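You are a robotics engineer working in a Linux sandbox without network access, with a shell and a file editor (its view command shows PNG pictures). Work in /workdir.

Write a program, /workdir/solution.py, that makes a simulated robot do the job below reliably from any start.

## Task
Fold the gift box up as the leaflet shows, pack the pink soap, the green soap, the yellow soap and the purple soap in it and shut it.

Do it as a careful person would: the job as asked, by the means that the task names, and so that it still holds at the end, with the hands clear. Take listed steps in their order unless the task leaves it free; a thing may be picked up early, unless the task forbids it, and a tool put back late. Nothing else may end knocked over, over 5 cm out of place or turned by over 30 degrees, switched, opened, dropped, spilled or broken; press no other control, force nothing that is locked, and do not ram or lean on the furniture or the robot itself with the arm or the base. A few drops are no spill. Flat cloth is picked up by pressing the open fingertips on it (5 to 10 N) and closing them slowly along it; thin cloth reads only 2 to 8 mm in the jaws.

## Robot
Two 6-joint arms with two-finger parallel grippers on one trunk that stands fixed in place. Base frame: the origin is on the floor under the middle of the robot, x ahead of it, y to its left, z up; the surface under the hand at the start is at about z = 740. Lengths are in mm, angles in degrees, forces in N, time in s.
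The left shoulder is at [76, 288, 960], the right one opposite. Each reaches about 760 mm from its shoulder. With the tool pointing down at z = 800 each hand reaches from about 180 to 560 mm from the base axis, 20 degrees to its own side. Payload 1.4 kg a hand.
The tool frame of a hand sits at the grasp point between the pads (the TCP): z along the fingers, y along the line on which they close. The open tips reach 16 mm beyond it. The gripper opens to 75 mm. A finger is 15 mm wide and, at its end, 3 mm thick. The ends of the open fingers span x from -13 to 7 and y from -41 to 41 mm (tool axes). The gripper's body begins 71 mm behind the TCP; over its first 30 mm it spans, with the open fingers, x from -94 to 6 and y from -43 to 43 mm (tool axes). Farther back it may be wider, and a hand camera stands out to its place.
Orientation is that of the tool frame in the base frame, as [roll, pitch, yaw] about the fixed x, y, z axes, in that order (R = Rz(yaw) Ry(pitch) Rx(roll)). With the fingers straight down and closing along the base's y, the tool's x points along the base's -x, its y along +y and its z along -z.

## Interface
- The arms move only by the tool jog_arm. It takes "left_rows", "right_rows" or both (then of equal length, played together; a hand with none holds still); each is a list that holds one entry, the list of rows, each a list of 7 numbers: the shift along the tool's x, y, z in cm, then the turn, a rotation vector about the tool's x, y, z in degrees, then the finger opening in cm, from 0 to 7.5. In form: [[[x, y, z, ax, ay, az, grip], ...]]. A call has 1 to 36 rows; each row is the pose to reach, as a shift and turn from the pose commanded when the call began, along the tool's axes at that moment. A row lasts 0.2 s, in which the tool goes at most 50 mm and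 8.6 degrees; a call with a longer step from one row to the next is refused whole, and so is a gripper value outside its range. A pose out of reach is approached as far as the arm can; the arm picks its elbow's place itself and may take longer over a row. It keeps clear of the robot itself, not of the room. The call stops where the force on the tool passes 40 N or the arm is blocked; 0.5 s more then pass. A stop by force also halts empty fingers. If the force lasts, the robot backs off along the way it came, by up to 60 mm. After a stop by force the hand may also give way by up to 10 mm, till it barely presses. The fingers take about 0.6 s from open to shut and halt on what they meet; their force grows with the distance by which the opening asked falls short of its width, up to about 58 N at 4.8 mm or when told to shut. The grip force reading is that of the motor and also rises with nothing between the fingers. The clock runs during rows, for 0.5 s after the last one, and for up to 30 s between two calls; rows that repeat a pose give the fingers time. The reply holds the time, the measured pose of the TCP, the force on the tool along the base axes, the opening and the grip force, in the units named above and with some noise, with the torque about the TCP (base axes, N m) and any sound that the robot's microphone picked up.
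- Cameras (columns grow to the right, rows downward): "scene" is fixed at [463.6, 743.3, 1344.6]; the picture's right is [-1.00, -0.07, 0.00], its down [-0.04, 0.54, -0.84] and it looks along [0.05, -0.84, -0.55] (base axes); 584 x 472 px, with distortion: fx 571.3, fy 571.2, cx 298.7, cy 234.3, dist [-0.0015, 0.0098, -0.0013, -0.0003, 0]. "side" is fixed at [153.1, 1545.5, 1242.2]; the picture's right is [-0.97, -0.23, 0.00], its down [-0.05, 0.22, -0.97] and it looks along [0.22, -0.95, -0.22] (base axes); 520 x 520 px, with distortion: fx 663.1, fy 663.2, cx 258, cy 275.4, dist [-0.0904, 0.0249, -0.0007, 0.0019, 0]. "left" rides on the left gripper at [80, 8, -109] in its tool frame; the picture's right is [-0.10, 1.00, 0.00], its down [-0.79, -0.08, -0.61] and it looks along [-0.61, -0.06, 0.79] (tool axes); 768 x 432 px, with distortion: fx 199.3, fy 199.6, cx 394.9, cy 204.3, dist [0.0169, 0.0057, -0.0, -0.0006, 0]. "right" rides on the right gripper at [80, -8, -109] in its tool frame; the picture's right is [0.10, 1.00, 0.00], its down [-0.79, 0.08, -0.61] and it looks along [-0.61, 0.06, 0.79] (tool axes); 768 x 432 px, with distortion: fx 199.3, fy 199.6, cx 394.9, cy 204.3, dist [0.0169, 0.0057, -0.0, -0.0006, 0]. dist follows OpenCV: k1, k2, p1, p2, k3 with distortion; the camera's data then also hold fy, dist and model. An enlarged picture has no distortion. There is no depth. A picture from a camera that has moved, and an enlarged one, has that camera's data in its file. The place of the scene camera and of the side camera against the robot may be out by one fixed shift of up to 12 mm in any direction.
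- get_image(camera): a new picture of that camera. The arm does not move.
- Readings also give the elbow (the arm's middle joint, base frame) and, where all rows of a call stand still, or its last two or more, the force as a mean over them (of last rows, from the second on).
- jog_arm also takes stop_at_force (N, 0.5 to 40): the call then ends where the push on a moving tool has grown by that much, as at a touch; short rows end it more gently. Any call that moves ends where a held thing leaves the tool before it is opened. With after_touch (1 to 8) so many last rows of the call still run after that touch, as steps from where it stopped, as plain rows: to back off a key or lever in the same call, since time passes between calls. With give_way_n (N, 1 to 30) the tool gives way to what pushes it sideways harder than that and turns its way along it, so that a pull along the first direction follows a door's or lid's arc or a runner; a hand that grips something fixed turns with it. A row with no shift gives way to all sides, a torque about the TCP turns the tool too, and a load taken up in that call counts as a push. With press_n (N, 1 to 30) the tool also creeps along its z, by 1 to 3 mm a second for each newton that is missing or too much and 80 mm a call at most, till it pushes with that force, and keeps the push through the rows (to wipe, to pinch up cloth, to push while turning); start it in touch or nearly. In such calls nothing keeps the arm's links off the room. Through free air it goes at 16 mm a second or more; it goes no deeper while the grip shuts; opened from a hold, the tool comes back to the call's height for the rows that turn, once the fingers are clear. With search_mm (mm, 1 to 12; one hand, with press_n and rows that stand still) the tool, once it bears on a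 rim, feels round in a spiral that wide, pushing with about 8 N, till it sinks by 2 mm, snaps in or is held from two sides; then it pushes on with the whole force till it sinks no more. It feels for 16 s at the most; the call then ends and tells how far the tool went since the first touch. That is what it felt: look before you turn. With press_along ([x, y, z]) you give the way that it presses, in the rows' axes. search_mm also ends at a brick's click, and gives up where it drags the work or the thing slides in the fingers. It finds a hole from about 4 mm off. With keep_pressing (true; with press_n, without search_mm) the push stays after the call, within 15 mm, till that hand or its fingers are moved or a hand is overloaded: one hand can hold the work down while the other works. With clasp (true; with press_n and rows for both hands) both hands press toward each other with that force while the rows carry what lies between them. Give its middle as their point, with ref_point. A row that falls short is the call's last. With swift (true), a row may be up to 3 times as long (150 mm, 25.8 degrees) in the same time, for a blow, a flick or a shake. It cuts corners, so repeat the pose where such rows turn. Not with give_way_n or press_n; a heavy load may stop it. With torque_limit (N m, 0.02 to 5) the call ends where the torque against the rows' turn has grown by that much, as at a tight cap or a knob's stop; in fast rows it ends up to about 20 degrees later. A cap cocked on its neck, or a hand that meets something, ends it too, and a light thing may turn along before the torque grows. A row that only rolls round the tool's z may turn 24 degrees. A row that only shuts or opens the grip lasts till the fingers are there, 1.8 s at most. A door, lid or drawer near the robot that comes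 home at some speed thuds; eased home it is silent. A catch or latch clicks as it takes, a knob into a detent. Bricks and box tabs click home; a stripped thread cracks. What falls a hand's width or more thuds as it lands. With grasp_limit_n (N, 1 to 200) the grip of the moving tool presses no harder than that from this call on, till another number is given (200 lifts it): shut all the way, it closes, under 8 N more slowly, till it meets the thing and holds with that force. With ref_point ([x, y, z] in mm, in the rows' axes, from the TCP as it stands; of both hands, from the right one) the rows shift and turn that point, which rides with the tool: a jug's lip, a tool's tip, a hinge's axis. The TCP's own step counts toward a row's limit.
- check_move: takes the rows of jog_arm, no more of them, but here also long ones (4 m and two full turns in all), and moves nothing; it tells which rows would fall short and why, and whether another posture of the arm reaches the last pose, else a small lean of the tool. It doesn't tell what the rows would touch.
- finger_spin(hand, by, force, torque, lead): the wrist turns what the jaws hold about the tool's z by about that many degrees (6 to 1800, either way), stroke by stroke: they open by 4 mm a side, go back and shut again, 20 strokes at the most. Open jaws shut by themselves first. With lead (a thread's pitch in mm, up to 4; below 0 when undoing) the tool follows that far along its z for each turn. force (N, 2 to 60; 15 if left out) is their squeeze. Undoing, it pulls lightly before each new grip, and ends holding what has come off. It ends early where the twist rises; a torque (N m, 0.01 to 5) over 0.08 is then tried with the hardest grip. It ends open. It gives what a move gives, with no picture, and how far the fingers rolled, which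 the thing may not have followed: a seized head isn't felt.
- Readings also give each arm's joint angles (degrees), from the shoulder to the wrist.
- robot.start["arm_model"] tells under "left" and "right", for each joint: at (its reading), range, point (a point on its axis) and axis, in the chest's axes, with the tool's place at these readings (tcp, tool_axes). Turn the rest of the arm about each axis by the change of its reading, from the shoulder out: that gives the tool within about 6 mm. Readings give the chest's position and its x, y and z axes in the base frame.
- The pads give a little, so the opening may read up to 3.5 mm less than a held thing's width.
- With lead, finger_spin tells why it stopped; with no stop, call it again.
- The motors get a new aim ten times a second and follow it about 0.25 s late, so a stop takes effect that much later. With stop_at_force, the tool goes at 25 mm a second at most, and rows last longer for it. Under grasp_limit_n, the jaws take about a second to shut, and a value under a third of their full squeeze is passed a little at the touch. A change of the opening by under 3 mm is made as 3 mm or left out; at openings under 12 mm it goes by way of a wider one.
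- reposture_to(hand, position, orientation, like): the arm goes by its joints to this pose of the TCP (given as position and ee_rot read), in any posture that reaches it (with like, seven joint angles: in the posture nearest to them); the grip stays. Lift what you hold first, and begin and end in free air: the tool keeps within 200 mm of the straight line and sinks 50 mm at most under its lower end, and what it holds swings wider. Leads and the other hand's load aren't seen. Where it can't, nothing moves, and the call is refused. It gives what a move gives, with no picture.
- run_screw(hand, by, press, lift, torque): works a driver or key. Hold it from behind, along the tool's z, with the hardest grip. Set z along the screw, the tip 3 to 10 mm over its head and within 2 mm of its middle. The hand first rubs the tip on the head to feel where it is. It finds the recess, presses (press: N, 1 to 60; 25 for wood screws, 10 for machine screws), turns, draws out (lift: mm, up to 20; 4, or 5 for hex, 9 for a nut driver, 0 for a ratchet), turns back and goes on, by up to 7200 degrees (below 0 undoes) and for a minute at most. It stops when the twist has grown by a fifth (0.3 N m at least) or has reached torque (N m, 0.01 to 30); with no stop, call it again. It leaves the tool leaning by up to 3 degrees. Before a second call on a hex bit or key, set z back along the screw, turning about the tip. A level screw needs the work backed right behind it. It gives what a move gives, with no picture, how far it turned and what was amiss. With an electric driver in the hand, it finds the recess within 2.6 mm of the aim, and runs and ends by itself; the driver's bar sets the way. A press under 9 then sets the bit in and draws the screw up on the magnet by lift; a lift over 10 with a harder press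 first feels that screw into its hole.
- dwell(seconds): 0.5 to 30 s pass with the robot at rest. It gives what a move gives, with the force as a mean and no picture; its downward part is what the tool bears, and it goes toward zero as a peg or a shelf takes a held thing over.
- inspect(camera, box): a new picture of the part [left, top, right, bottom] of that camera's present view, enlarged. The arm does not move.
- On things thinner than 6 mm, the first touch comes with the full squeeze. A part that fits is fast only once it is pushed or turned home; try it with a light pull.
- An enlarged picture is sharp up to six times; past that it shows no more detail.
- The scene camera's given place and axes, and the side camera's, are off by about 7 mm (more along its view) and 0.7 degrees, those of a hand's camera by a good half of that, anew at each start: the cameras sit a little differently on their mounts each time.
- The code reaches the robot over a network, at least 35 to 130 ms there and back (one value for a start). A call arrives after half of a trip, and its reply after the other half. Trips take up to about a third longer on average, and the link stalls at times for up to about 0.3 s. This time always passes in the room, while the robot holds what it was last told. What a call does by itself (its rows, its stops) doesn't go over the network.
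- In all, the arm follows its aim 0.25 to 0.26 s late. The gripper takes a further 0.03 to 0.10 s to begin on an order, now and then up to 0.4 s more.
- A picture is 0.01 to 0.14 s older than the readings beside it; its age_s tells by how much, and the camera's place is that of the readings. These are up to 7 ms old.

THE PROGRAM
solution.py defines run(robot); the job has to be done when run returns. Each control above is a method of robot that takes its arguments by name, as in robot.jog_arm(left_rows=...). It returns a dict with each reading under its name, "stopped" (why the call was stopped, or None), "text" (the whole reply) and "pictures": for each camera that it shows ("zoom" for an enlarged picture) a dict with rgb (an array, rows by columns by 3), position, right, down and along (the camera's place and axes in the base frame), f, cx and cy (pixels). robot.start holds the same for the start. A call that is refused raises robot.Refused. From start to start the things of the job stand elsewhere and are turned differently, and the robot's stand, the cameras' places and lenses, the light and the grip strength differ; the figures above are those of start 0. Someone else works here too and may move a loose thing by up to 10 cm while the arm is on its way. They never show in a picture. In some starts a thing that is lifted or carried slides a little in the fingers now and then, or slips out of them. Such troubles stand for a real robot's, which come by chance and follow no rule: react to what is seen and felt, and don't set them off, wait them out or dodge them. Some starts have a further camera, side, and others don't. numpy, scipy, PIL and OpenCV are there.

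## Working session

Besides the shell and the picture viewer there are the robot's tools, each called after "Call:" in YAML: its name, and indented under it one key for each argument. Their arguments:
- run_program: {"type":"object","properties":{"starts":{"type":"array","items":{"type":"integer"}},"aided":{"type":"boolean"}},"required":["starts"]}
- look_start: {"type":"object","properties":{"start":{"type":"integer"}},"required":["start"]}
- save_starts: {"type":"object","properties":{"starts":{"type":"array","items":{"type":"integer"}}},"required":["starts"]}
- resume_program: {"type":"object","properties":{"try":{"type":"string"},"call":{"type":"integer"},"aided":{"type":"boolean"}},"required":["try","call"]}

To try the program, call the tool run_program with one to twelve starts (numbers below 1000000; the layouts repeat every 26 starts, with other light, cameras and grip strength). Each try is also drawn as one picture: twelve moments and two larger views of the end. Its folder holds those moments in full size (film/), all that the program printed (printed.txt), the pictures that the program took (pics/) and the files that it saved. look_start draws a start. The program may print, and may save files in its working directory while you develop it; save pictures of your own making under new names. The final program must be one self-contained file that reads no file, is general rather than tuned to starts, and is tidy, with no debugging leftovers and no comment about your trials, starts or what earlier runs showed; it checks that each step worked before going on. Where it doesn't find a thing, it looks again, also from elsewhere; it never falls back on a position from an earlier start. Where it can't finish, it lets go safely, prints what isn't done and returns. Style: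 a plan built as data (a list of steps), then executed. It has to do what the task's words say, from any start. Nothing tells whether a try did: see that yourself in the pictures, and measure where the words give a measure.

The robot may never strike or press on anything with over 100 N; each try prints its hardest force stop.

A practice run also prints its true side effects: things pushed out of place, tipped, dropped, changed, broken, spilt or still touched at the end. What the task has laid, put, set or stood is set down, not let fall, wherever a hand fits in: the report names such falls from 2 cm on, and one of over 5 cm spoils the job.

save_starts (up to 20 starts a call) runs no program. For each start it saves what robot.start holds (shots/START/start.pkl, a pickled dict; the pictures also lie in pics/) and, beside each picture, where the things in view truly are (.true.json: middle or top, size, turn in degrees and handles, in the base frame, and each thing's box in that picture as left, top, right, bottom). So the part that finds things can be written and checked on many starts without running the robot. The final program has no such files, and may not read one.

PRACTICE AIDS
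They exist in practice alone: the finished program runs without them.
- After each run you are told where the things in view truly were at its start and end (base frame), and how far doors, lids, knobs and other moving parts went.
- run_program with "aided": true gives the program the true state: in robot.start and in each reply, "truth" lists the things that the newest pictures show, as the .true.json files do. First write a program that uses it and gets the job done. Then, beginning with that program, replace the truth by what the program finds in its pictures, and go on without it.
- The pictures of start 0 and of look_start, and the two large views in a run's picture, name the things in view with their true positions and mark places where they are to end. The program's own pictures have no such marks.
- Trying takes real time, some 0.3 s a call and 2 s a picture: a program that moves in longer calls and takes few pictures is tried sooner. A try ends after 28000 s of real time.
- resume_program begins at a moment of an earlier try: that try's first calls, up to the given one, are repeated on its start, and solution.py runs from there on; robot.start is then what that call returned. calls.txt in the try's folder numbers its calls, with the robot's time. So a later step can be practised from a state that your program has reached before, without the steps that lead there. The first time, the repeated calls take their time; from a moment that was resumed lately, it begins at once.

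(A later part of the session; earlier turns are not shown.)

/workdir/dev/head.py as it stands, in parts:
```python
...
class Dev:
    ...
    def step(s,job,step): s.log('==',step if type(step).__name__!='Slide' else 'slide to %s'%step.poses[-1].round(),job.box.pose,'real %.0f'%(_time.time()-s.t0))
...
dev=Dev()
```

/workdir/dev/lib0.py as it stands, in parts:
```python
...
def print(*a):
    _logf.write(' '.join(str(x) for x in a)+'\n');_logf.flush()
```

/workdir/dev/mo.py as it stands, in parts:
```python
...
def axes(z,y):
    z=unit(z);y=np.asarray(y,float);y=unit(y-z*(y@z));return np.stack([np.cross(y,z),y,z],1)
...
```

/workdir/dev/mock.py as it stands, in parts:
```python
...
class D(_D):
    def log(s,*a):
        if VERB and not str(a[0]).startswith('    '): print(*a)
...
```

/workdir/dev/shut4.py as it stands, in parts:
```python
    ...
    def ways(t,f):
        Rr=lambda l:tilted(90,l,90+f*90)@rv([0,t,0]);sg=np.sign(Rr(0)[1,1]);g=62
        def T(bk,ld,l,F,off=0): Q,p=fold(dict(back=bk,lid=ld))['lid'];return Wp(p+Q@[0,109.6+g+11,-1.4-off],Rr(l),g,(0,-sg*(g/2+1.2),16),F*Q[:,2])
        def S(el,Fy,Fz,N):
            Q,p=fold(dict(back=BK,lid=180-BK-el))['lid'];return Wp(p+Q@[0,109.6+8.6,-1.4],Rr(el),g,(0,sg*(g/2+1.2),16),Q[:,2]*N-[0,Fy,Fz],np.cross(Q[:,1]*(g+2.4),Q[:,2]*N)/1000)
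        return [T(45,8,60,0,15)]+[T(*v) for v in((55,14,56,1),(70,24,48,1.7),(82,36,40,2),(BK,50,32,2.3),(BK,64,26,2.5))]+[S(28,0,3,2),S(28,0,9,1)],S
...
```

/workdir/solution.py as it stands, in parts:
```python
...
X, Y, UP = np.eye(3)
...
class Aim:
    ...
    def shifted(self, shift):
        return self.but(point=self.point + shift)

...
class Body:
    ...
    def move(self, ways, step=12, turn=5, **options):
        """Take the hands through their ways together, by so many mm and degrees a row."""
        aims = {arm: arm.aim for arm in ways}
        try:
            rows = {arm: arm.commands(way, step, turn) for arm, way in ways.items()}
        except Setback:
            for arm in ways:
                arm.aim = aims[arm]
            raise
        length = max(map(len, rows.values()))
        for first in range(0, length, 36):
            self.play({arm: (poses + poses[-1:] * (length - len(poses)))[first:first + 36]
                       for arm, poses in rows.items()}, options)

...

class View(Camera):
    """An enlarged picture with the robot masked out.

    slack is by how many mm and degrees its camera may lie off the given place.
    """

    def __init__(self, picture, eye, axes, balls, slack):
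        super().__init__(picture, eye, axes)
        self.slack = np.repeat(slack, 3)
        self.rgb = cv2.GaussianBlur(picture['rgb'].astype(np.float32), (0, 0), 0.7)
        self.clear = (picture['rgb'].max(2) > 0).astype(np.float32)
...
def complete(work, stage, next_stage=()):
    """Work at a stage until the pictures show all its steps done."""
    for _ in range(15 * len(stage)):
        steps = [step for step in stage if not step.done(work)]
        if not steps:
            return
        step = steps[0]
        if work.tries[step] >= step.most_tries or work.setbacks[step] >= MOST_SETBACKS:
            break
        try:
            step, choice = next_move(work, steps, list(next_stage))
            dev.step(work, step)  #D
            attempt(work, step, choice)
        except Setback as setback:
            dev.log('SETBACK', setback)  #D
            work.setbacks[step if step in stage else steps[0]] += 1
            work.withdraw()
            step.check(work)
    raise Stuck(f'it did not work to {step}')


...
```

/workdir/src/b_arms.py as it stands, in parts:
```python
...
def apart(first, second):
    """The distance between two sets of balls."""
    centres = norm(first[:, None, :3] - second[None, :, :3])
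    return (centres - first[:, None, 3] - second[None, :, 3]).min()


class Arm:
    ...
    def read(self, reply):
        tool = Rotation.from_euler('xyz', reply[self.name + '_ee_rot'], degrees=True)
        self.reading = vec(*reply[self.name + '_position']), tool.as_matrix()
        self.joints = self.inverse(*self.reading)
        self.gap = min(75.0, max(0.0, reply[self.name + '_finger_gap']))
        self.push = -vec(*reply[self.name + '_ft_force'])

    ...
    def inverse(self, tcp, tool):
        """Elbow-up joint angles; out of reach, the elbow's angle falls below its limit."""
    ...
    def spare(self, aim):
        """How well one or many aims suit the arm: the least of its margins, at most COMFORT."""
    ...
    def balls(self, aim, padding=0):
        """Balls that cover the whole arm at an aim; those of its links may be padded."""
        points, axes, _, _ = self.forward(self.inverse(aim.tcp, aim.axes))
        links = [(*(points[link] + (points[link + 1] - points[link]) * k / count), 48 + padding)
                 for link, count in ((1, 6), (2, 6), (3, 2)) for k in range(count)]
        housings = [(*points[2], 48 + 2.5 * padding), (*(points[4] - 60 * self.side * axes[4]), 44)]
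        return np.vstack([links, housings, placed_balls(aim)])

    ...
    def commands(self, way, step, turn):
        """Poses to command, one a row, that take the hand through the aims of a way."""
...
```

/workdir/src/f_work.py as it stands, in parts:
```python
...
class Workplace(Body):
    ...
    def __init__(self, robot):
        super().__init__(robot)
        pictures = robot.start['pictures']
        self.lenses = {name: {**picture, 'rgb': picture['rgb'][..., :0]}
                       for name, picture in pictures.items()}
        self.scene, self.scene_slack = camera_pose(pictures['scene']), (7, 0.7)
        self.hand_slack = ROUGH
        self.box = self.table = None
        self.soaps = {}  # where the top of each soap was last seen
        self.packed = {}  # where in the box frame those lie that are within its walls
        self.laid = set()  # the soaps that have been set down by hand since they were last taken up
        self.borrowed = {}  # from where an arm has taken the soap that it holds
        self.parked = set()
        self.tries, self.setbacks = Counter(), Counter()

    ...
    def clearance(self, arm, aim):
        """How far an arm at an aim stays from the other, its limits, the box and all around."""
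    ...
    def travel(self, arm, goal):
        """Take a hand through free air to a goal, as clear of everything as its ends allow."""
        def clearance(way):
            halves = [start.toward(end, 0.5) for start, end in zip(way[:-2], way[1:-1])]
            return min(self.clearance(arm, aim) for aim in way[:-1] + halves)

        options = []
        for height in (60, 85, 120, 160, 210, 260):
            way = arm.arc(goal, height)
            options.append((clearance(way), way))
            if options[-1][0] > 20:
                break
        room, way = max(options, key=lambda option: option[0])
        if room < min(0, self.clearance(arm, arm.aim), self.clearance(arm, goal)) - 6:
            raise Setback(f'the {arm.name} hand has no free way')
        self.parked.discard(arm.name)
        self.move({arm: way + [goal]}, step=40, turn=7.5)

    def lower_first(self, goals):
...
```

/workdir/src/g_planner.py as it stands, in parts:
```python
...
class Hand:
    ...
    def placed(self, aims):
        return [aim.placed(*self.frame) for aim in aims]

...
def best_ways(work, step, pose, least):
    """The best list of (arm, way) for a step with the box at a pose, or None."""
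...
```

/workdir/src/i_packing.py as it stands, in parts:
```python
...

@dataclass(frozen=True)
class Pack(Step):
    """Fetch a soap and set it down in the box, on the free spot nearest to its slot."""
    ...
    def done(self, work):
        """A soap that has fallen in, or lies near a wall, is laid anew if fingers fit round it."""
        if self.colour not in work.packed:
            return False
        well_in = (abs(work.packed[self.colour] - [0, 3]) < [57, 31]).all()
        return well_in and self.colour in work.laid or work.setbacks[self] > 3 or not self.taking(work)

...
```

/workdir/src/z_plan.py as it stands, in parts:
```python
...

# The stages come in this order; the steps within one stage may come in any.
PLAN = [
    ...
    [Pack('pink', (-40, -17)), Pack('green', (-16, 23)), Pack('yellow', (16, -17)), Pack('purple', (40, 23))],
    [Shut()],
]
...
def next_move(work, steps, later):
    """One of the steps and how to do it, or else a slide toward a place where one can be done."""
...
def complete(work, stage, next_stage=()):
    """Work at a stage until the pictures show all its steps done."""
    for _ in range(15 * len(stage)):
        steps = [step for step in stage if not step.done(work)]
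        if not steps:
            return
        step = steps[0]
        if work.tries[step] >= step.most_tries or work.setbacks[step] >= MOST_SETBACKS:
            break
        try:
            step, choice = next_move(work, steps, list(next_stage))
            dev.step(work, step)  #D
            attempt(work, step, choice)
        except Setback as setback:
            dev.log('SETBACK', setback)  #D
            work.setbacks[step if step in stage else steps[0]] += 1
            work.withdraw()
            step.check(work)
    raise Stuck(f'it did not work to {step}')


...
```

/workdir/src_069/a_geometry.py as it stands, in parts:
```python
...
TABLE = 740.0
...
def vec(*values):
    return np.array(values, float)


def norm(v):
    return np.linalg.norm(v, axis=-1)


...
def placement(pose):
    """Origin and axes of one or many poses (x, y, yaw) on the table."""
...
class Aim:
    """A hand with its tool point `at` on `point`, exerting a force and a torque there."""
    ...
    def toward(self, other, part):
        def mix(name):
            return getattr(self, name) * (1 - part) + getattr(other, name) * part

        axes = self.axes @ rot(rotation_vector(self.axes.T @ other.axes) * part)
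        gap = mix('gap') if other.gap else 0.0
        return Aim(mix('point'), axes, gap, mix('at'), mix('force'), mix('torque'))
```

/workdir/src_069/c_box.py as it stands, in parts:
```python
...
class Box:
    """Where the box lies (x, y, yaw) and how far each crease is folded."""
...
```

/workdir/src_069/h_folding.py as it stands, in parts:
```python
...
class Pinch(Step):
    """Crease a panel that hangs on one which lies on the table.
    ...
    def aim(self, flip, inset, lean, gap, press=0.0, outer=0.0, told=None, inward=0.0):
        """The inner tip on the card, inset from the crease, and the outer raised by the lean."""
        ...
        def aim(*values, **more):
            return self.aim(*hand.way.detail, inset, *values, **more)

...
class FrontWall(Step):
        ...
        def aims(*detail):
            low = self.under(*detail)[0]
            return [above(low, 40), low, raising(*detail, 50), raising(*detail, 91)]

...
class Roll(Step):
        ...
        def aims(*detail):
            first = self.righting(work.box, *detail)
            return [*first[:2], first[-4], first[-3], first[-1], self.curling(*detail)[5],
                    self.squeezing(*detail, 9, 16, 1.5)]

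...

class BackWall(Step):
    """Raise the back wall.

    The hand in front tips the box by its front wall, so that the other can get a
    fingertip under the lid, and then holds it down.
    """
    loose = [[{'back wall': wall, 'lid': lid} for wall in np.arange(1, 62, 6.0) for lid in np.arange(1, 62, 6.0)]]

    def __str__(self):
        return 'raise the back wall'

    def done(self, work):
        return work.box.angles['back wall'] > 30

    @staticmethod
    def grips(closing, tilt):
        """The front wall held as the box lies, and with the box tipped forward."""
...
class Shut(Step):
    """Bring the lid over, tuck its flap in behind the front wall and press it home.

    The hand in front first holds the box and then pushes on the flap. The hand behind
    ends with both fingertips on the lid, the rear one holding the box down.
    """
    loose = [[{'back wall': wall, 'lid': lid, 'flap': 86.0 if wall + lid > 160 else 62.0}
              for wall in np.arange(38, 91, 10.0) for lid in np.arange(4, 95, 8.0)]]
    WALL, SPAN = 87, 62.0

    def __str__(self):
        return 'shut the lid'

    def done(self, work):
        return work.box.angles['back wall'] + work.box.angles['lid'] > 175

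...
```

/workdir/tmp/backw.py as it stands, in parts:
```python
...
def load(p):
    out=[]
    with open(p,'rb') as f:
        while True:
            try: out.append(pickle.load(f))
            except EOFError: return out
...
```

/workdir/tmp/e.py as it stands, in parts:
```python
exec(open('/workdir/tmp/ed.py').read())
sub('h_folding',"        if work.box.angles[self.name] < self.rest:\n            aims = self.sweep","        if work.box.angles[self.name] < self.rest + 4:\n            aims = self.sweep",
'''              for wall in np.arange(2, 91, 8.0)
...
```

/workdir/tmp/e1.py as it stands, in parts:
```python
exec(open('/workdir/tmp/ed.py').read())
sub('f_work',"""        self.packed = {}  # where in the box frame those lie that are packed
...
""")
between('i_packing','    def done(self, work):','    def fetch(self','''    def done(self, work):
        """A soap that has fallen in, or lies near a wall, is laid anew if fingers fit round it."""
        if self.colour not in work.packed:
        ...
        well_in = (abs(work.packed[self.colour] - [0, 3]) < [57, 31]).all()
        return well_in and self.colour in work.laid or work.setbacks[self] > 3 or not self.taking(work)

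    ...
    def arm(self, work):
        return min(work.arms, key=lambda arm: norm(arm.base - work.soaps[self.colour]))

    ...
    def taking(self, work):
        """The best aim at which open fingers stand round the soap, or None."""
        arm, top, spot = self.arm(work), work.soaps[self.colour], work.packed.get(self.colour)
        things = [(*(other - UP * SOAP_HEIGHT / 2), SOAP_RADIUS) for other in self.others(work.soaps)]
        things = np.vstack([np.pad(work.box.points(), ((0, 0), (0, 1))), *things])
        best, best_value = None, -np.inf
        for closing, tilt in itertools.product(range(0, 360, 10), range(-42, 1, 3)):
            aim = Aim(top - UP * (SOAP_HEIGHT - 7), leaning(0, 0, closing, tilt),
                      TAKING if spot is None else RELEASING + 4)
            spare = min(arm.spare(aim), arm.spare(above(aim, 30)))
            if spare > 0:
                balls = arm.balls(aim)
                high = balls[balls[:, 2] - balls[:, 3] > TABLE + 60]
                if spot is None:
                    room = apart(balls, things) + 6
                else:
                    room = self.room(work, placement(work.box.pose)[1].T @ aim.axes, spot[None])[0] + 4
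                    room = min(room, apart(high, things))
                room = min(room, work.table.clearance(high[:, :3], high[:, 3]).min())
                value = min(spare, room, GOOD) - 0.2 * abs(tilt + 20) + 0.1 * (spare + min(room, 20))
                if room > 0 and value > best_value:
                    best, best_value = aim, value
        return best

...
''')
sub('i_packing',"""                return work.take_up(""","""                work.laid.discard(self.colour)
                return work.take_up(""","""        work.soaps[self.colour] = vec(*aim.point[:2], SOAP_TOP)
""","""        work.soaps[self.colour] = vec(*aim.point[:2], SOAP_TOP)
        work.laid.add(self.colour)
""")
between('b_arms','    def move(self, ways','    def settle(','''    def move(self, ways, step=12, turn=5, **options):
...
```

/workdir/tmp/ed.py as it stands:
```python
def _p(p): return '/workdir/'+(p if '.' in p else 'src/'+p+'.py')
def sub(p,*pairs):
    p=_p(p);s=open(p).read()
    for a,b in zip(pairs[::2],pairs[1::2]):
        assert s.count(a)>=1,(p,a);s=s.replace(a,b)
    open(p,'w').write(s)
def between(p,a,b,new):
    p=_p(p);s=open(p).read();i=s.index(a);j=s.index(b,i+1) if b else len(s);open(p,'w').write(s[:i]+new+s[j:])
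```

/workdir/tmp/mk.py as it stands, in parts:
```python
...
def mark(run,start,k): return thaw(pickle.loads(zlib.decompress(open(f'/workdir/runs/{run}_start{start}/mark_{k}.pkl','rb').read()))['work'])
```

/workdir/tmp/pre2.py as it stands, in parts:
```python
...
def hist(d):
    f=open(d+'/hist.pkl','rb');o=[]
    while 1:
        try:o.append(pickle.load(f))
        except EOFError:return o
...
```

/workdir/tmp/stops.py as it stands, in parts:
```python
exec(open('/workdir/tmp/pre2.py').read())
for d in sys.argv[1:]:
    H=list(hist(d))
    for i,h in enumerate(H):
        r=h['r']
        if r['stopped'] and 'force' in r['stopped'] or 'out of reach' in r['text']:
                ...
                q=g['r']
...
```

```bash
cd /workdir && cat tmp/mk.py; cat > tmp/t91.py <<'E'
exec(open('/workdir/tmp/mk.py').read())
w=mark('070',91,5)
H=hist('runs/070_start91')
h=[h for h in H if abs(h['r']['clock']-1038.0)<.1][0]
for a,d in zip(w.arms,h['arms']):
    a.read(h['r']);a.command=d['command'];a.heading=d['heading'];a.aim=Aim(**d['aim'])
w.box=Box(vec(478.3,21,131.3),{**w.box.angles,'flap':-1})
st=Pinch('flap', along=0, length=40.3, squeeze=16.5, over=100, rest=45)
(arm,way),=best_ways(w,st,w.box.pose,3)
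goal=way.aims[0].placed(*placement(w.box.pose));print(arm.name,way.detail,goal.tcp,arm.inverse(goal.tcp,goal.axes))
def move(ways,step=12,turn=5,**o):
    for a,wy in ways.items():
        for x in wy: print('aim',x.tcp,a.inverse(x.tcp,x.axes),x.at,x.gap)
        for i,(t,R,g) in enumerate(a.commands(wy,step,turn)): print(i+1,t,a.inverse(t,R),g)
w.move=move
w.travel(arm,goal)
E
python3 tmp/t91.py
```

```text
exec(open('/workdir/tmp/pre2.py').read())
import zlib
exec(open('/workdir/dev/tail.py').read().split('def marker')[0])
def mark(run,start,k): return thaw(pickle.loads(zlib.decompress(open(f'/workdir/runs/{run}_start{start}/mark_{k}.pkl','rb').read()))['work'])
right (True,) [ 304.1 -132.1  771.8] [ 26.   24.4 127.8  26.   89.5  74.7]
aim [ 291.9 -535.4  985.7] [-40.  10.  92.  68.  90. -45.] [0. 0. 0.] 75.0
aim [ 314.5 -501.4  968. ] [-34.   10.7  95.   65.1  90.  -34.1] [0. 0. 0.] 75
aim [ 333.2 -464.8  950.7] [-28.   11.4  98.   62.1  89.9 -23.2] [0. 0. 0.] 75
aim [ 347.6 -426.   933.8] [-22.   12.  101.   59.2  89.9 -12.4] [0. 0. 0.] 75
aim [ 357.5 -386.   917.4] [-16.   12.7 103.9  56.3  89.8  -1.5] [0. 0. 0.] 75
aim [ 362.8 -345.5  901.4] [-10.   13.4 106.9  53.4  89.8   9.4] [0. 0. 0.] 75
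aim [ 363.5 -305.1  885.9] [ -4.   14.1 109.9  50.4  89.7  20.3] [0. 0. 0.] 75
aim [ 359.5 -265.8  870.8] [  2.   14.7 112.9  47.5  89.7  31.2] [0. 0. 0.] 75
aim [ 351.3 -228.2  856.1] [  8.   15.4 115.9  44.6  89.6  42. ] [0. 0. 0.] 75
aim [ 339.  -193.   841.9] [ 14.   16.1 118.9  41.7  89.6  52.9] [0. 0. 0.] 75
aim [ 323.1 -160.8  828.1] [ 20.   16.8 121.8  38.7  89.5  63.8] [0. 0. 0.] 75
aim [ 304.1 -132.1  814.7] [ 26.   17.4 124.8  35.8  89.5  74.7] [-0.  37.5 16. ] 75
aim [ 304.1 -132.1  771.8] [ 26.   24.4 127.8  26.   89.5  74.7] [-0.  37.5 16. ] 75
aim [ 304.1 -132.1  771.8] [ 26.   24.4 127.8  26.   89.5  74.7] [-0.  37.5 16. ] 75
1 [ 298.2 -541.1  994.1] [-39.4   8.2  92.7  65.3  91.1 -46.6] 75.0
2 [ 311.2 -521.5  977.9] [-36.1   9.1  95.   63.4  90.6 -41.1] 75.0
3 [ 322.5 -503.8  968.6] [-33.1   9.5  96.4  61.9  90.5 -35.7] 75.0
4 [ 331.7 -484.9  959.5] [-30.1   9.8  98.   60.5  90.5 -30.2] 75.0
5 [ 341.  -465.8  950.4] [-27.1  10.2  99.4  59.   90.4 -24.8] 75.0
6 [ 348.  -445.8  941.6] [-24.1  10.5 101.1  57.5  90.4 -19.3] 75.0
7 [ 355.  -425.7  932.8] [-21.1  10.9 102.5  56.   90.3 -13.8] 75.0
8 [ 359.8 -405.1  924.3] [-18.   11.2 104.1  54.6  90.2  -8.4] 75.0
9 [ 364.4 -384.3  915.8] [-15.   11.6 105.5  53.1  90.1  -2.9] 75.0
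10 [ 366.8 -363.4  907.6] [-12.   11.9 107.1  51.6  90.1   2.6] 75.0
11 [ 369.1 -342.4  899.5] [ -9.   12.4 108.5  50.2  90.    8.1] 75.0
12 [ 369.  -321.5  891.6] [ -5.9  12.6 110.1  48.7  89.9  13.5] 75.0
13 [ 368.9 -300.7  883.8] [ -2.9  13.1 111.5  47.2  89.8  19. ] 75.0
14 [ 366.5 -280.4  876.2] [  0.1  13.3 113.1  45.8  89.8  24.5] 75.0
15 [ 364.1 -260.   868.7] [  3.2  13.8 114.4  44.3  89.7  30. ] 75.0
16 [ 359.5 -240.6  861.4] [  6.2  14.1 116.   42.8  89.6  35.4] 75.0
17 [ 354.8 -221.1  854.2] [  9.3  14.5 117.4  41.4  89.5  41. ] 75.0
18 [ 341.4 -184.6  840.3] [ 15.4  15.3 120.3  38.4  89.3  51.9] 75.0
19 [ 324.2 -151.2  826.9] [ 21.5  16.  123.2  35.5  89.2  62.9] 75.0
20 [ 303.9 -121.5  814.1] [ 27.6  16.7 126.1  32.6  89.   73.9] 75.0
21 [ 303.7 -121.4  792.8] [ 27.6  20.  127.8  27.6  89.   74. ] 75.0
22 [ 303.6 -121.3  771.4] [ 27.6  23.7 129.1  22.6  89.   74. ] 75.0
23 [ 303.6 -121.3  771.4] [ 27.6  23.7 129.1  22.6  89.   74. ] 75.0
```

```bash
cd /workdir && python3 tmp/stops.py runs/069_start* runs/068_start* runs/067_start* runs/070_start83 | cut -c1-220; python3 - <<'E'
import pickle
with open('/workdir/runs/070_start91/hist.pkl','rb') as f:
    while True:
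        try: h=pickle.load(f)
        except EOFError: break
        if abs(h['r']['clock']-1044.8)<.1: print(h['r']['text'][:1500])
E
```

```text
## runs/069_start64 263.0 stopped in row 4 (left hand): the force on the tool passed its limit at 40 N (the readings are from after the stop); the commanded pose is now the measured one
   260.6 left [368.5, 280.9, 771.9] F [-4.2, 0.0, 2.0] j [ -2.  28. 121.  26.  88.  35.] aim [378. 254. 758.] elb [204.2, 304.9, 1193.1]
   260.6 right [352.1, -452.6, 986.6] F [0.6, 0.7, -0.8] j [-22.  10.  92.  68.  90. -45.] aim [ 352. -449.  986.] elb [119.0, -323.8, 1220.2]
   261.6 left [371.7, 279.8, 772.9] F [0.7, 0.3, -1.4] j [ -2.  28. 121.  25.  88.  35.] aim [378. 254. 758.] elb [202.8, 305.2, 1194.0]
   261.6 right [352.1, -452.6, 986.6] F [-0.3, -0.6, -0.5] j [-22.  10.  92.  68.  90. -45.] aim [ 352. -449.  986.] elb [119.0, -323.8, 1220.2]
   263.0 left [370.0, 279.6, 758.2] F [0.4, 0.1, -0.5] j [ -2.  30. 122.  22.  88.  35.] aim [378. 254. 743.] elb [211.9, 304.8, 1188.9]
   263.0 right [352.2, -452.4, 986.5] F [0.1, 0.4, 0.7] j [-22.  10.  92.  68.  90. -45.] aim [ 352. -449.  986.] elb [119.9, -323.9, 1219.8]
   263.8 left [370.0, 280.0, 757.8] F [2.0, 0.3, 3.1] j [ -2.  30. 122.  22.  88.  35.] aim [355. 283. 743.] elb [212.1, 304.9, 1188.2]
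   263.8 right [352.2, -452.4, 986.5] F [0.1, 0.3, 0.2] j [-22.  10.  92.  68.  90. -45.] aim [ 352. -449.  986.] elb [119.9, -323.9, 1219.8]
## runs/070_start83 1545.9 stopped in row 6 (left hand): the force on the tool passed its limit at 44 N (the readings are from after the stop); the commanded pose is now the measured one
   1542.0 left [348.9, 331.7, 775.4] F [-3.6, 14.2, 28.3] j [-31.  57.  97.  61.  35. -36.] aim [354. 298. 777.] elb [267.0, 425.1, 1103.0]
   1542.0 right [384.1, 31.2, 837.8] F [-0.2, -1.3, 0.5] j [ 34.  28. 127. -27.  68.  49.] aim [394.  34. 817.] elb [181.3, -217.8, 1191.9]
   1544.1 left [348.9, 331.7, 775.4] F [-2.7, 12.9, 27.6] j [-31.  57.  97.  61.  35. -36.] aim [354. 298. 777.] elb [267.0, 425.1, 1103.0]
   1544.1 right [380.9, 32.3, 809.3] F [0.2, -0.5, 12.7] j [ 34.  34. 127. -32.  68.  49.] aim [394.  34. 792.] elb [197.0, -205.9, 1179.9]
   1545.9 left [347.3, 321.5, 789.7] F [-0.8, 0.9, 0.6] j [-30.  53. 101.  59.  34. -29.] aim [377. 148. 795.] elb [259.9, 416.1, 1118.0]
   1545.9 right [385.4, 36.0, 818.2] F [0.6, 0.3, 0.0] j [ 34.  33. 127. -34.  68.  50.] aim [394.  34. 792.] elb [196.1, -207.1, 1181.0]
   1546.7 left [352.1, 325.3, 779.9] F [0.5, 1.5, 3.6] j [-30.  54. 101.  56.  34. -30.] aim [351. 305. 780.] elb [261.1, 417.0, 1117.1]
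   1546.7 right [383.0, 34.5, 814.5] F [0.3, -0.1, -0.5] j [ 34.  33. 127. -33.  68.  50.] aim [394.  34. 792.] elb [196.1, -207.1, 1181.0]
## runs/070_start83 1609.5 ["left hand out of reach, approached as far as the arm can: row 2 (row 2: the arm would meet the robot's body; short by 17.0 mm and 0.0 degrees)"]
   1607.6 left [324.4, 8.5, 789.5] F [-0.6, 0.3, 0.9] j [ 57.  48.  84.  55. 126.  60.] aim [331.   5. 802.] elb [177.0, 118.2, 1136.1]
   1607.6 right [369.5, -451.3, 961.2] F [-0.7, 1.4, -0.6] j [-29.   7. 101.  55.  72. -48.] aim [ 353. -452.  986.] elb [104.9, -326.0, 1222.2]
   1608.5 left [324.0, 12.8, 774.5] F [0.1, -0.2, 9.3] j [ 59.  50.  86.  52. 130.  60.] aim [329.   8. 775.] elb [173.8, 108.8, 1130.1]
   1608.5 right [369.6, -451.3, 961.2] F [-1.5, 0.4, 0.0] j [-29.   7. 101.  55.  72. -48.] aim [ 353. -452.  986.] elb [104.9, -326.0, 1222.2]
   1609.5 left [314.5, 9.0, 776.4] F [-0.4, 1.7, 0.0] j [ 60.  50.  86.  54. 130.  62.] aim [306. -11. 815.] elb [169.9, 107.0, 1130.0]
   1609.5 right [369.5, -451.3, 961.3] F [-0.6, 0.9, -0.6] j [-29.   7. 101.  55.  72. -48.] aim [ 353. -452.  986.] elb [104.9, -326.0, 1222.2]
   1615.3 left [348.2, 454.0, 975.1] F [1.6, -1.0, 0.2] j [-23.  11.  93.  68.  89. -45.] aim [353. 452. 986.] elb [123.8, 327.0, 1219.0]
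   1615.3 right [369.7, -451.4, 961.4] F [-0.6, 0.2, -0.5] j [-29.   7. 101.  55.  72. -48.] aim [ 353. -452.  986.] elb [104.9, -326.0, 1222.2]
clock: 1044.8
left_position: [247.8, 414.1, 971.1]
left_ee_rot: [-173.9, 5.5, -91.4]
left_ft_force: [0.0, -0.2, -0.1]
left_wrist_torque: [-0.02, -0.02, -0.01]
left_finger_gap: 75.2
left_finger_force: 0.1
left_joint angles: [-39.8, -13.2, 0.0, 117.9, 67.1, 90.1, 48.4]
left_elbow: [29.0, 274.0, 1217.1]
right_position: [246.9, -158.5, 764.8]
right_ee_rot: [-168.7, -6.3, 132.2]
right_ft_force: [0.2, -0.5, 1.6]
right_wrist_torque: [0.03, -0.14, 0.01]
right_finger_gap: 74.4
right_finger_force: 0.0
right_joint angles: [25.0, 27.4, 0.0, 128.9, 36.4, 87.4, 71.9]
right_elbow: [188.0, -240.0, 1194.1]
right joints allow a turn about the tool's z of: [40.0, -160.0]
chest position: [-0.0, 0.0, 960.0]
chest axes: [[1.0, 0.0, 0.0], [0.0, 1.0, 0.0], [0.0, 0.0, 1.0]]
stops so far: 1, the hardest at 40 N
stopped in row 23 (right hand): the force on the tool passed its limit at 40 N (the readings are from after the stop); the commanded pose is now the measured one
```

```bash
cd /workdir && cp -r src src_070 && python3 - <<'E'
exec(open('tmp/ed.py').read())
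sub('f_work',
"""        self.move({arm: way + [goal]}, step=40, turn=7.5)
""",
"""        parts = np.linspace(0, 1, 2 + int(norm(way[-2].point - goal.point) / 14))
        self.move({arm: way[:-1] + [way[-2].toward(goal, part) for part in parts]}, step=40, turn=7.5)
""",
'"""Take a hand through free air to a goal, as clear of everything as its ends allow."""',
'"""Take a hand over to a goal, as clear of everything as its ends allow, and gently down."""',
"        self.laid = set()  # the soaps that have been set down by hand since they were last taken up\n","")
sub('i_packing',
'''        """A soap that has fallen in, or lies near a wall, is laid anew if fingers fit round it."""''',
'''        """A soap that lies in the way of the lid is laid anew if fingers fit round it."""''',
"return well_in and self.colour in work.laid or work.setbacks[self] > 3 or not self.taking(work)",
"return well_in or work.setbacks[self] > 3 or not self.taking(work)",
"                high = balls[balls[:, 2] - balls[:, 3] > TABLE + 60]\n",
"                body = balls[norm(balls[:, :3] - aim.point) > 80]\n",
"apart(high, things)","apart(body, things)",
"work.table.clearance(high[:, :3], high[:, 3])","work.table.clearance(body[:, :3], body[:, 3])",
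"                work.laid.discard(self.colour)\n","",
"        work.laid.add(self.colour)\n","")
sub('h_folding',
"for wall in np.arange(38, 91, 10.0) for lid","for wall in np.arange(8, 91, 10.0) for lid",
"class BackWall(Step):","@dataclass(frozen=True)\nclass BackWall(Step):",
"for lid in np.arange(1, 62, 6.0)]]\n","for lid in np.arange(1, 62, 6.0)]]\n    in_turn = True\n")
sub('z_plan',
"    [Shut()],","    [BackWall(), Shut()],",
"next_move(work, steps, list(next_stage))","next_move(work, steps, [step for step in next_stage if not step.done(work)])",
"# The stages come in this order; the steps within one stage may come in any.",
"# The stages come in this order. A step that comes up again is only done again if its fold has sagged.")
E
cat > tmp/tk.py <<'E'
exec(open('/workdir/tmp/mk.py').read())
import itertools
for d in sorted(glob.glob('runs/069_start*')+glob.glob('runs/070_start*')+glob.glob('runs/068_start*')):
    try: w=mark(d[5:8],d.split('start')[1],8)
    except Exception as e: continue
    o=[]
    for c in w.soaps:
        st=Pack(c,(0,0));a=st.taking(w)
        o.append('%s %s'%(c[:2],None if not a else '%.0f sp %.0f'%(np.degrees(np.arccos(-a.axes[2,2])),st.arm(w).spare(a))))
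    print(d,o)
E
python3 tmp/tk.py
```

```text
runs/068_start33 []
runs/068_start34 []
runs/068_start36 ['pu 21 sp 12', 'gr 21 sp 12', 'ye 21 sp 12', 'pi 21 sp 12']
runs/068_start40 ['gr 21 sp 12', 'pi 27 sp 12', 'ye 21 sp 12', 'pu 21 sp 12']
runs/068_start41 []
runs/069_start46 ['gr 21 sp 12', 'ye 21 sp 12', 'pu 33 sp 12', 'pi 21 sp 12']
runs/069_start47 ['gr 21 sp 12', 'pi 21 sp 12', 'pu 21 sp 12', 'ye 21 sp 12']
runs/069_start51 ['gr 21 sp 12', 'ye 21 sp 12', 'pi 21 sp 12', 'pu 21 sp 12']
runs/069_start57 []
runs/069_start64 ['pu 21 sp 12', 'gr 21 sp 12', 'ye 21 sp 12', 'pi 21 sp 12']
runs/069_start65 ['gr 21 sp 12', 'pi 39 sp 12', 'pu 21 sp 12', 'ye 21 sp 12']
runs/069_start68 ['pi 21 sp 12', 'gr 21 sp 12', 'pu 21 sp 12', 'ye 21 sp 12']
runs/069_start70 ['pi 21 sp 12', 'gr 21 sp 12', 'ye 21 sp 12', 'pu 21 sp 12']
runs/069_start71 ['pu 21 sp 12', 'pi 21 sp 12', 'gr 21 sp 12', 'ye 21 sp 12']
runs/070_start59 []
runs/070_start75 ['pu 21 sp 12', 'pi 21 sp 12', 'ye 21 sp 12', 'gr 21 sp 12']
runs/070_start83 []
runs/070_start89 []
runs/070_start90 ['pu 21 sp 12', 'gr 21 sp 12', 'ye 21 sp 12', 'pi 21 sp 12']
runs/070_start91 ['gr 21 sp 12', 'pi 39 sp 12', 'pu 21 sp 12', 'ye 21 sp 12']
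```

```bash
cd /workdir && cat build.py mockall; (time ./mockall 9 13 23 11) 2>&1 | tail -20
```

```text
#!/usr/bin/env python3
"""build.py final | build.py [-x dev/exp.py] [run mark]"""
import sys,glob,re,pickle,zlib,base64
a=sys.argv[1:];src=''.join(open(f).read() for f in sorted(glob.glob('/workdir/src/*.py')))
if a==['final']:
    out=''.join(l for l in src.splitlines(True) if not l.rstrip().endswith('#D'))
else:
    exp=''
    if a[:1]==['-x']: exp=open(a[1]).read();a=a[2:]
    res='RES=None\n'
    if a:
        raws=[]
        for run,mark in zip(a[::2],a[1::2]):
            d=(glob.glob('/workdir/runs/'+run) or glob.glob('/workdir/runs/'+run+'*'))[0];raw=open(f'{d}/mark_{mark}.pkl','rb').read();clock=pickle.loads(zlib.decompress(raw))['clock']
            raws.append(base64.b85encode(raw));print(d,[l.strip() for l in open(d+'/calls.txt') if abs(float(l.split()[1])-clock)<.25])
        res='RES=%r\n'%raws
    out=open('/workdir/dev/head.py').read()+res+src+open('/workdir/dev/tail.py').read()+exp
open('/workdir/solution.py','w').write(out)
#!/bin/bash
cd /workdir; export OMP_NUM_THREADS=1 OPENBLAS_NUM_THREADS=1
L=${@:-$(seq 0 25)}; echo $L | tr ' ' '\n' | xargs -P2 -n1 python3 dev/mock.py > tmp/mock.txt 2>&1
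grep -v "^[0-9]* (.*Sh[rl][rl] |" tmp/mock.txt | cut -c1-260; grep "Sh[rl][rl] |" tmp/mock.txt | sort -n | awk '{n=gsub(/>/,">"); printf "%s:%d ", $1, n}'
9:4 11:8 13:9 23:5 
real	1m39.882s
user	2m43.943s
sys	0m1.109s
```

```bash
cd /workdir && ./build.py final && python3 -m py_compile solution.py && grep -n "dev\b\|dev\.\|#D\|print(" solution.py; awk 'length>110' solution.py | wc -l; awk '{print length}' solution.py | sort -n | tail -3; grep -n "#" solution.py | grep -v "^[0-9]*:# ---" | cut -c1-170; python3 - <<'E'
import ast,re,collections
s=open('/workdir/solution.py').read();t=ast.parse(s)
names=collections.Counter(re.findall(r'[A-Za-z_][A-Za-z_0-9]*',s))
for n in ast.walk(t):
    if isinstance(n,(ast.FunctionDef,ast.ClassDef)) and names[n.name]<2: print('unused def',n.name)
    if isinstance(n,ast.Name) and isinstance(n.ctx,ast.Store) and names[n.id]<2: print('unused name',n.id)
    if isinstance(n,ast.Attribute) and isinstance(n.ctx,ast.Store) and names[n.attr]<2: print('unused attr',n.attr)
    if isinstance(n,(ast.Import,ast.ImportFrom)):
        for a in n.names:
            if names[(a.asname or a.name)]<2: print('unused import',a.name)
for f in ast.walk(t):
    if isinstance(f,ast.FunctionDef):
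        st={n.id for n in ast.walk(f) if isinstance(n,ast.Name) and isinstance(n.ctx,ast.Store)};ld={n.id for n in ast.walk(f) if isinstance(n,ast.Name) and isinstance(n.ctx,ast.Load)}
        u=st-ld-{'_'}
        if u: print(f.name,'unused locals',u)
        for h in ast.walk(f):
            if isinstance(h,ast.ExceptHandler) and h.name and h.name not in ld: print(f.name,'unused exc',h.name)
E
python3 -m pyflakes solution.py 2>&1 | head -5; wc solution.py
```

```text
2446:        print(f'Stopped: {trouble}. Not done:', ', '.join(dict.fromkeys(undone)))
3
112
113
114
44:DOWN = np.diag([-1.0, 1.0, -1.0])  # tool axes with the fingers down, closing along y
45:TIP = np.array([0.0, 0.0, 16.0])  # the end of the fingers in the tool frame
148:WRIST = vec(-44.2, 0, -166.1)  # the wrist's middle in the tool frame
149:SERVO_GIVE = np.degrees(1 / vec(78, 78, 78, 10.5, 10.5, 10.5))  # degrees per N m, as read
150:HIDDEN_GIVE = vec(0.05, 0.05, 0.05, 0.7, 0.6, 0.5)  # degrees per N m that no reading shows
151:FRICTION = vec(0.12, 0.35, 0.3, 0.22, 0.22, 0.2)  # how far friction leaves a joint short
152:MAX_LEAD, MAX_TWIST = 105.0, 23.0  # a command farther from the hand reads as a blocked arm
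153:TRUNK = 162.0  # the hands stay ahead of this x
154:PADDING = 12.0  # the arms' links keep this much farther from each other
155:COMFORT = 12.0  # spare degrees, or spare pairs of mm, beyond which no pose is preferred
157:# An arm's errors, their usual values and their spread: joint offsets, sag under its own
158:# weight (degrees per N m), and shift and turn of its camera and of its foot.
163:# Corners of a hand's body and camera in the tool frame.
487:RIM = 51.0  # the height of the rolled front wall
505:# name: (the panel it hangs on, a point of its crease, the crease's axis, its flat outline)
638:COARSE, FINE = (30, 20, 12, 8, 5, 3, 2), (10, 7, 5, 3, 2)  # how far off edges are sought, in turn
639:SHRINK = 3  # silhouettes are compared in pictures this much smaller
940:SOAP_TOP = TABLE + SOAP_HEIGHT + 3.5  # lying on the tray or in the box
941:HOLDING, RELEASING, TAKING = 25.0, 48.0, 58.0  # finger openings for a soap
1038:ROUGH, CALIBRATED = (12, 3.0), (1.5, 0.2)  # the slack of a hand's camera
1039:PARKING = [vec(out, *reach, lean, roll) for out in (-60, -40, -22)  # joint angles
1073:        self.soaps = {}  # where the top of each soap was last seen
1074:        self.packed = {}  # where in the box frame those lie that are within its walls
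1075:        self.borrowed = {}  # from where an arm has taken the soap that it holds
1358:DOABLE, FAIR, GOOD = 3.0, 4.5, 8.0  # the rating that will do, and those the box is moved for
1360:NEW_GRIP = 300.0  # taking hold of the box counts as much as sliding it this far
1559:# Points on the outside of two closed fingers, from their end; the first four are its corners.
1562:TILTS = list(itertools.product((90, 270), range(-30, 31, 10)))  # (closing, tilt) for leaning()
1645:    in_turn = False  # whether the later steps of its stage have to wait for it
2237:SPOTS = np.mgrid[-49:50:3, -23:29:3].reshape(2, -1).T.astype(float)  # clear of the wings and the flap
2239:# Points on the outside of two fingers that release a soap, from their end.
2354:# The stages come in this order. A step that comes up again is only done again if its fold has sagged.
unused def run
unused def on_level
complete unused exc setback
python3.13: No module named pyflakes
  2447  13620 111710 solution.py
```

```bash
cd /workdir && python3 - <<'E'
exec(open('tmp/ed.py').read())
between('d_vision','\n    def on_level','\n\nclass View','')
sub('z_plan',"except Setback as setback:\n            dev.log('SETBACK', setback)  #D","except Setback:\n            import sys; dev.log('SETBACK', sys.exc_info()[1])  #D")
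E
grep -n "on_level" -r src dev/head.py dev/tail.py dev/mock.py; ./build.py final; awk 'length>108 {print FILENAME": "FNR": "$0}' solution.py; sed -n '/def sees/,/^class View/p' solution.py; sed -n '/the plan$/,$p' solution.py
```

```text
solution.py: 173:     single = [(-44, 0, -80, 26), (-44, 0, -120, 40), (-44, 0, -166, 44), (30, 0, -115, 20), (80, 0, -109, 30)]
solution.py: 1932:         return [Aim(vec(x, -183, 10), low), Aim(vec(x, -153, 9), low), Aim(vec(x, -149, 14), low, force=Y + UP)]
solution.py: 2035:         aims = [self.squeezing(*hand.way.detail, lean * part, -2).shifted(-4 * UP) for part in (1, 0.5, 0, 0, 0)]
solution.py: 2098:     loose = [[{'back wall': wall, 'lid': lid} for wall in np.arange(1, 62, 6.0) for lid in np.arange(1, 62, 6.0)]]
solution.py: 2362:     [Pack('pink', (-40, -17)), Pack('green', (-16, 23)), Pack('yellow', (16, -17)), Pack('purple', (40, 23))],
    def sees(self, points, balls):
        """Which points lie in the picture and behind none of the balls."""
        rays, middles = points - self.eye, balls[:, :3] - self.eye
        along = rays / norm(rays)[:, None] @ middles.T
        behind = (along > 0) & (norm(middles) ** 2 - along ** 2 < (balls[:, 3] + 5) ** 2)
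        behind &= (norm(middles) > 1.5 * balls[:, 3]) & (along < norm(rays)[:, None])
        return self.covers(points) & ~behind.any(1)


class View(Camera):
# ---------------------------------------------------------------- the plan

# The stages come in this order. A step that comes up again is only done again if its fold has sagged.
PLAN = [
    [Pinch(name, along=0, length=48.2, squeeze=13.5, over=142, rest=74)
     for name in ('left side', 'right side')],
    [Ear(name, over=152, rest=75) for name in ('left front ear', 'right front ear')]
    + [Ear(name, over=165, rest=75) for name in ('left back ear', 'right back ear')],
    [FrontWall()],
    [Roll(), Lock()],
    [Pinch(name, along=180, length=40.3, squeeze=12, over=162, rest=86)
     for name in ('left wing', 'right wing')],
    [Pinch('flap', along=0, length=40.3, squeeze=16.5, over=100, rest=45)],
    [Ear(name, over=160, rest=86) for name in ('left back ear', 'right back ear')],
    [BackWall()],
    [Pack('pink', (-40, -17)), Pack('green', (-16, 23)), Pack('yellow', (16, -17)), Pack('purple', (40, 23))],
    [BackWall(), Shut()],
]
MOST_SETBACKS = 6


def attempt(work, step, choice):
    """Bring the hands up to the box, make sure that it still lies so, and do the step."""
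    planned = work.box
    hands = [Hand(work, arm, way) for arm, way in choice]
    work.park(*(work.arms if len(hands) == 2 else [work.other(hands[0].arm)]))
    step.fetch(work, *hands)
    goals = {hand.arm: hand.way.aims[0].placed(*hand.frame) for hand in hands}
    for arm in work.lower_first(goals):
        if arm in goals:
            work.travel(arm, goals[arm])
    if not work.look(moving_on=False) or work.box.distance(planned) > 20:
        raise Setback('the box is not where it was')
    hands = [Hand(work, arm, way) for arm, way in choice]
    for hand in hands:
        hand.follow(hand.way.aims[0])
        work.settle(hand.arm)
    step.act(work, *hands)
    work.tries[step] += 1
    if len(hands) == 2:
        work.park(*work.arms)
    step.check(work)


def next_move(work, steps, later):
    """One of the steps and how to do it, or else a slide toward a place where one can be done."""
    if steps[0].in_turn:
        steps, later = steps[:1], steps[1:] + later
    for step in steps:
        step.prepare(work)
        least = DOABLE + 2 * min(work.setbacks[step], 2)
        if choice := best_ways(work, step, work.box.pose, least):
            return step, choice
    for step in later:
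        step.prepare(work)
    turning = max(work.box.angles['left side'], work.box.angles['right side']) > 55
    for least in (GOOD, FAIR, DOABLE + 0.3):
        if leg := first_leg(work, steps, later, Slide(turning), least):
            arm, way, poses = leg
            return Slide(turning, poses), [(arm, way)]
    for step in steps:
        if choice := best_ways(work, step, work.box.pose, 0.5):
            return step, choice
    raise Setback('there is no good place for the box')


def complete(work, stage, next_stage=()):
    """Work at a stage until the pictures show all its steps done."""
    for _ in range(15 * len(stage)):
        steps = [step for step in stage if not step.done(work)]
        if not steps:
            return
        step = steps[0]
        if work.tries[step] >= step.most_tries or work.setbacks[step] >= MOST_SETBACKS:
            break
        try:
            step, choice = next_move(work, steps, [step for step in next_stage if not step.done(work)])
            attempt(work, step, choice)
        except Setback:
            work.setbacks[step if step in stage else steps[0]] += 1
            work.withdraw()
            step.check(work)
    raise Stuck(f'it did not work to {step}')


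def run(robot):
    work, left = Workplace(robot), list(PLAN)
    try:
        work.get_ready()
        while left:
            complete(work, *left[:2])
            left.pop(0)
    except Exception as trouble:
        undone = [str(step) for stage in left for step in stage if not (work.box and step.done(work))]
        print(f'Stopped: {trouble}. Not done:', ', '.join(dict.fromkeys(undone)))
    work.withdraw()
```

```bash
cd /workdir && python3 - <<'E'
exec(open('tmp/ed.py').read())
sub('b_arms',"    single = [(-44, 0, -80, 26), (-44, 0, -120, 40), (-44, 0, -166, 44), (30, 0, -115, 20), (80, 0, -109, 30)]",
"    single = [(-44, 0, -80, 26), (-44, 0, -120, 40), (-44, 0, -166, 44),\n              (30, 0, -115, 20), (80, 0, -109, 30)]")
sub('h_folding',"Aim(vec(x, -153, 9), low), Aim(vec(x, -149, 14), low, force=Y + UP)]","Aim(vec(x, -153, 9), low),\n                Aim(vec(x, -149, 14), low, force=Y + UP)]",
".shifted(-4 * UP) for part in (1, 0.5, 0, 0, 0)]",".shifted(-4 * UP)\n                for part in (1, 0.5, 0, 0, 0)]",
"[[{'back wall': wall, 'lid': lid} for wall in np.arange(1, 62, 6.0)","[[{'back wall': wall, 'lid': lid}\n              for wall in np.arange(1, 62, 6.0)")
sub('z_plan',"Pack('green', (-16, 23)), Pack('yellow'","Pack('green', (-16, 23)),\n     Pack('yellow'")
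E
./build.py final && python3 -c "import solution" && cp solution.py tmp/final_071.py && rm -rf src_071 && cp -r src src_071
```

```text
(no output)
```

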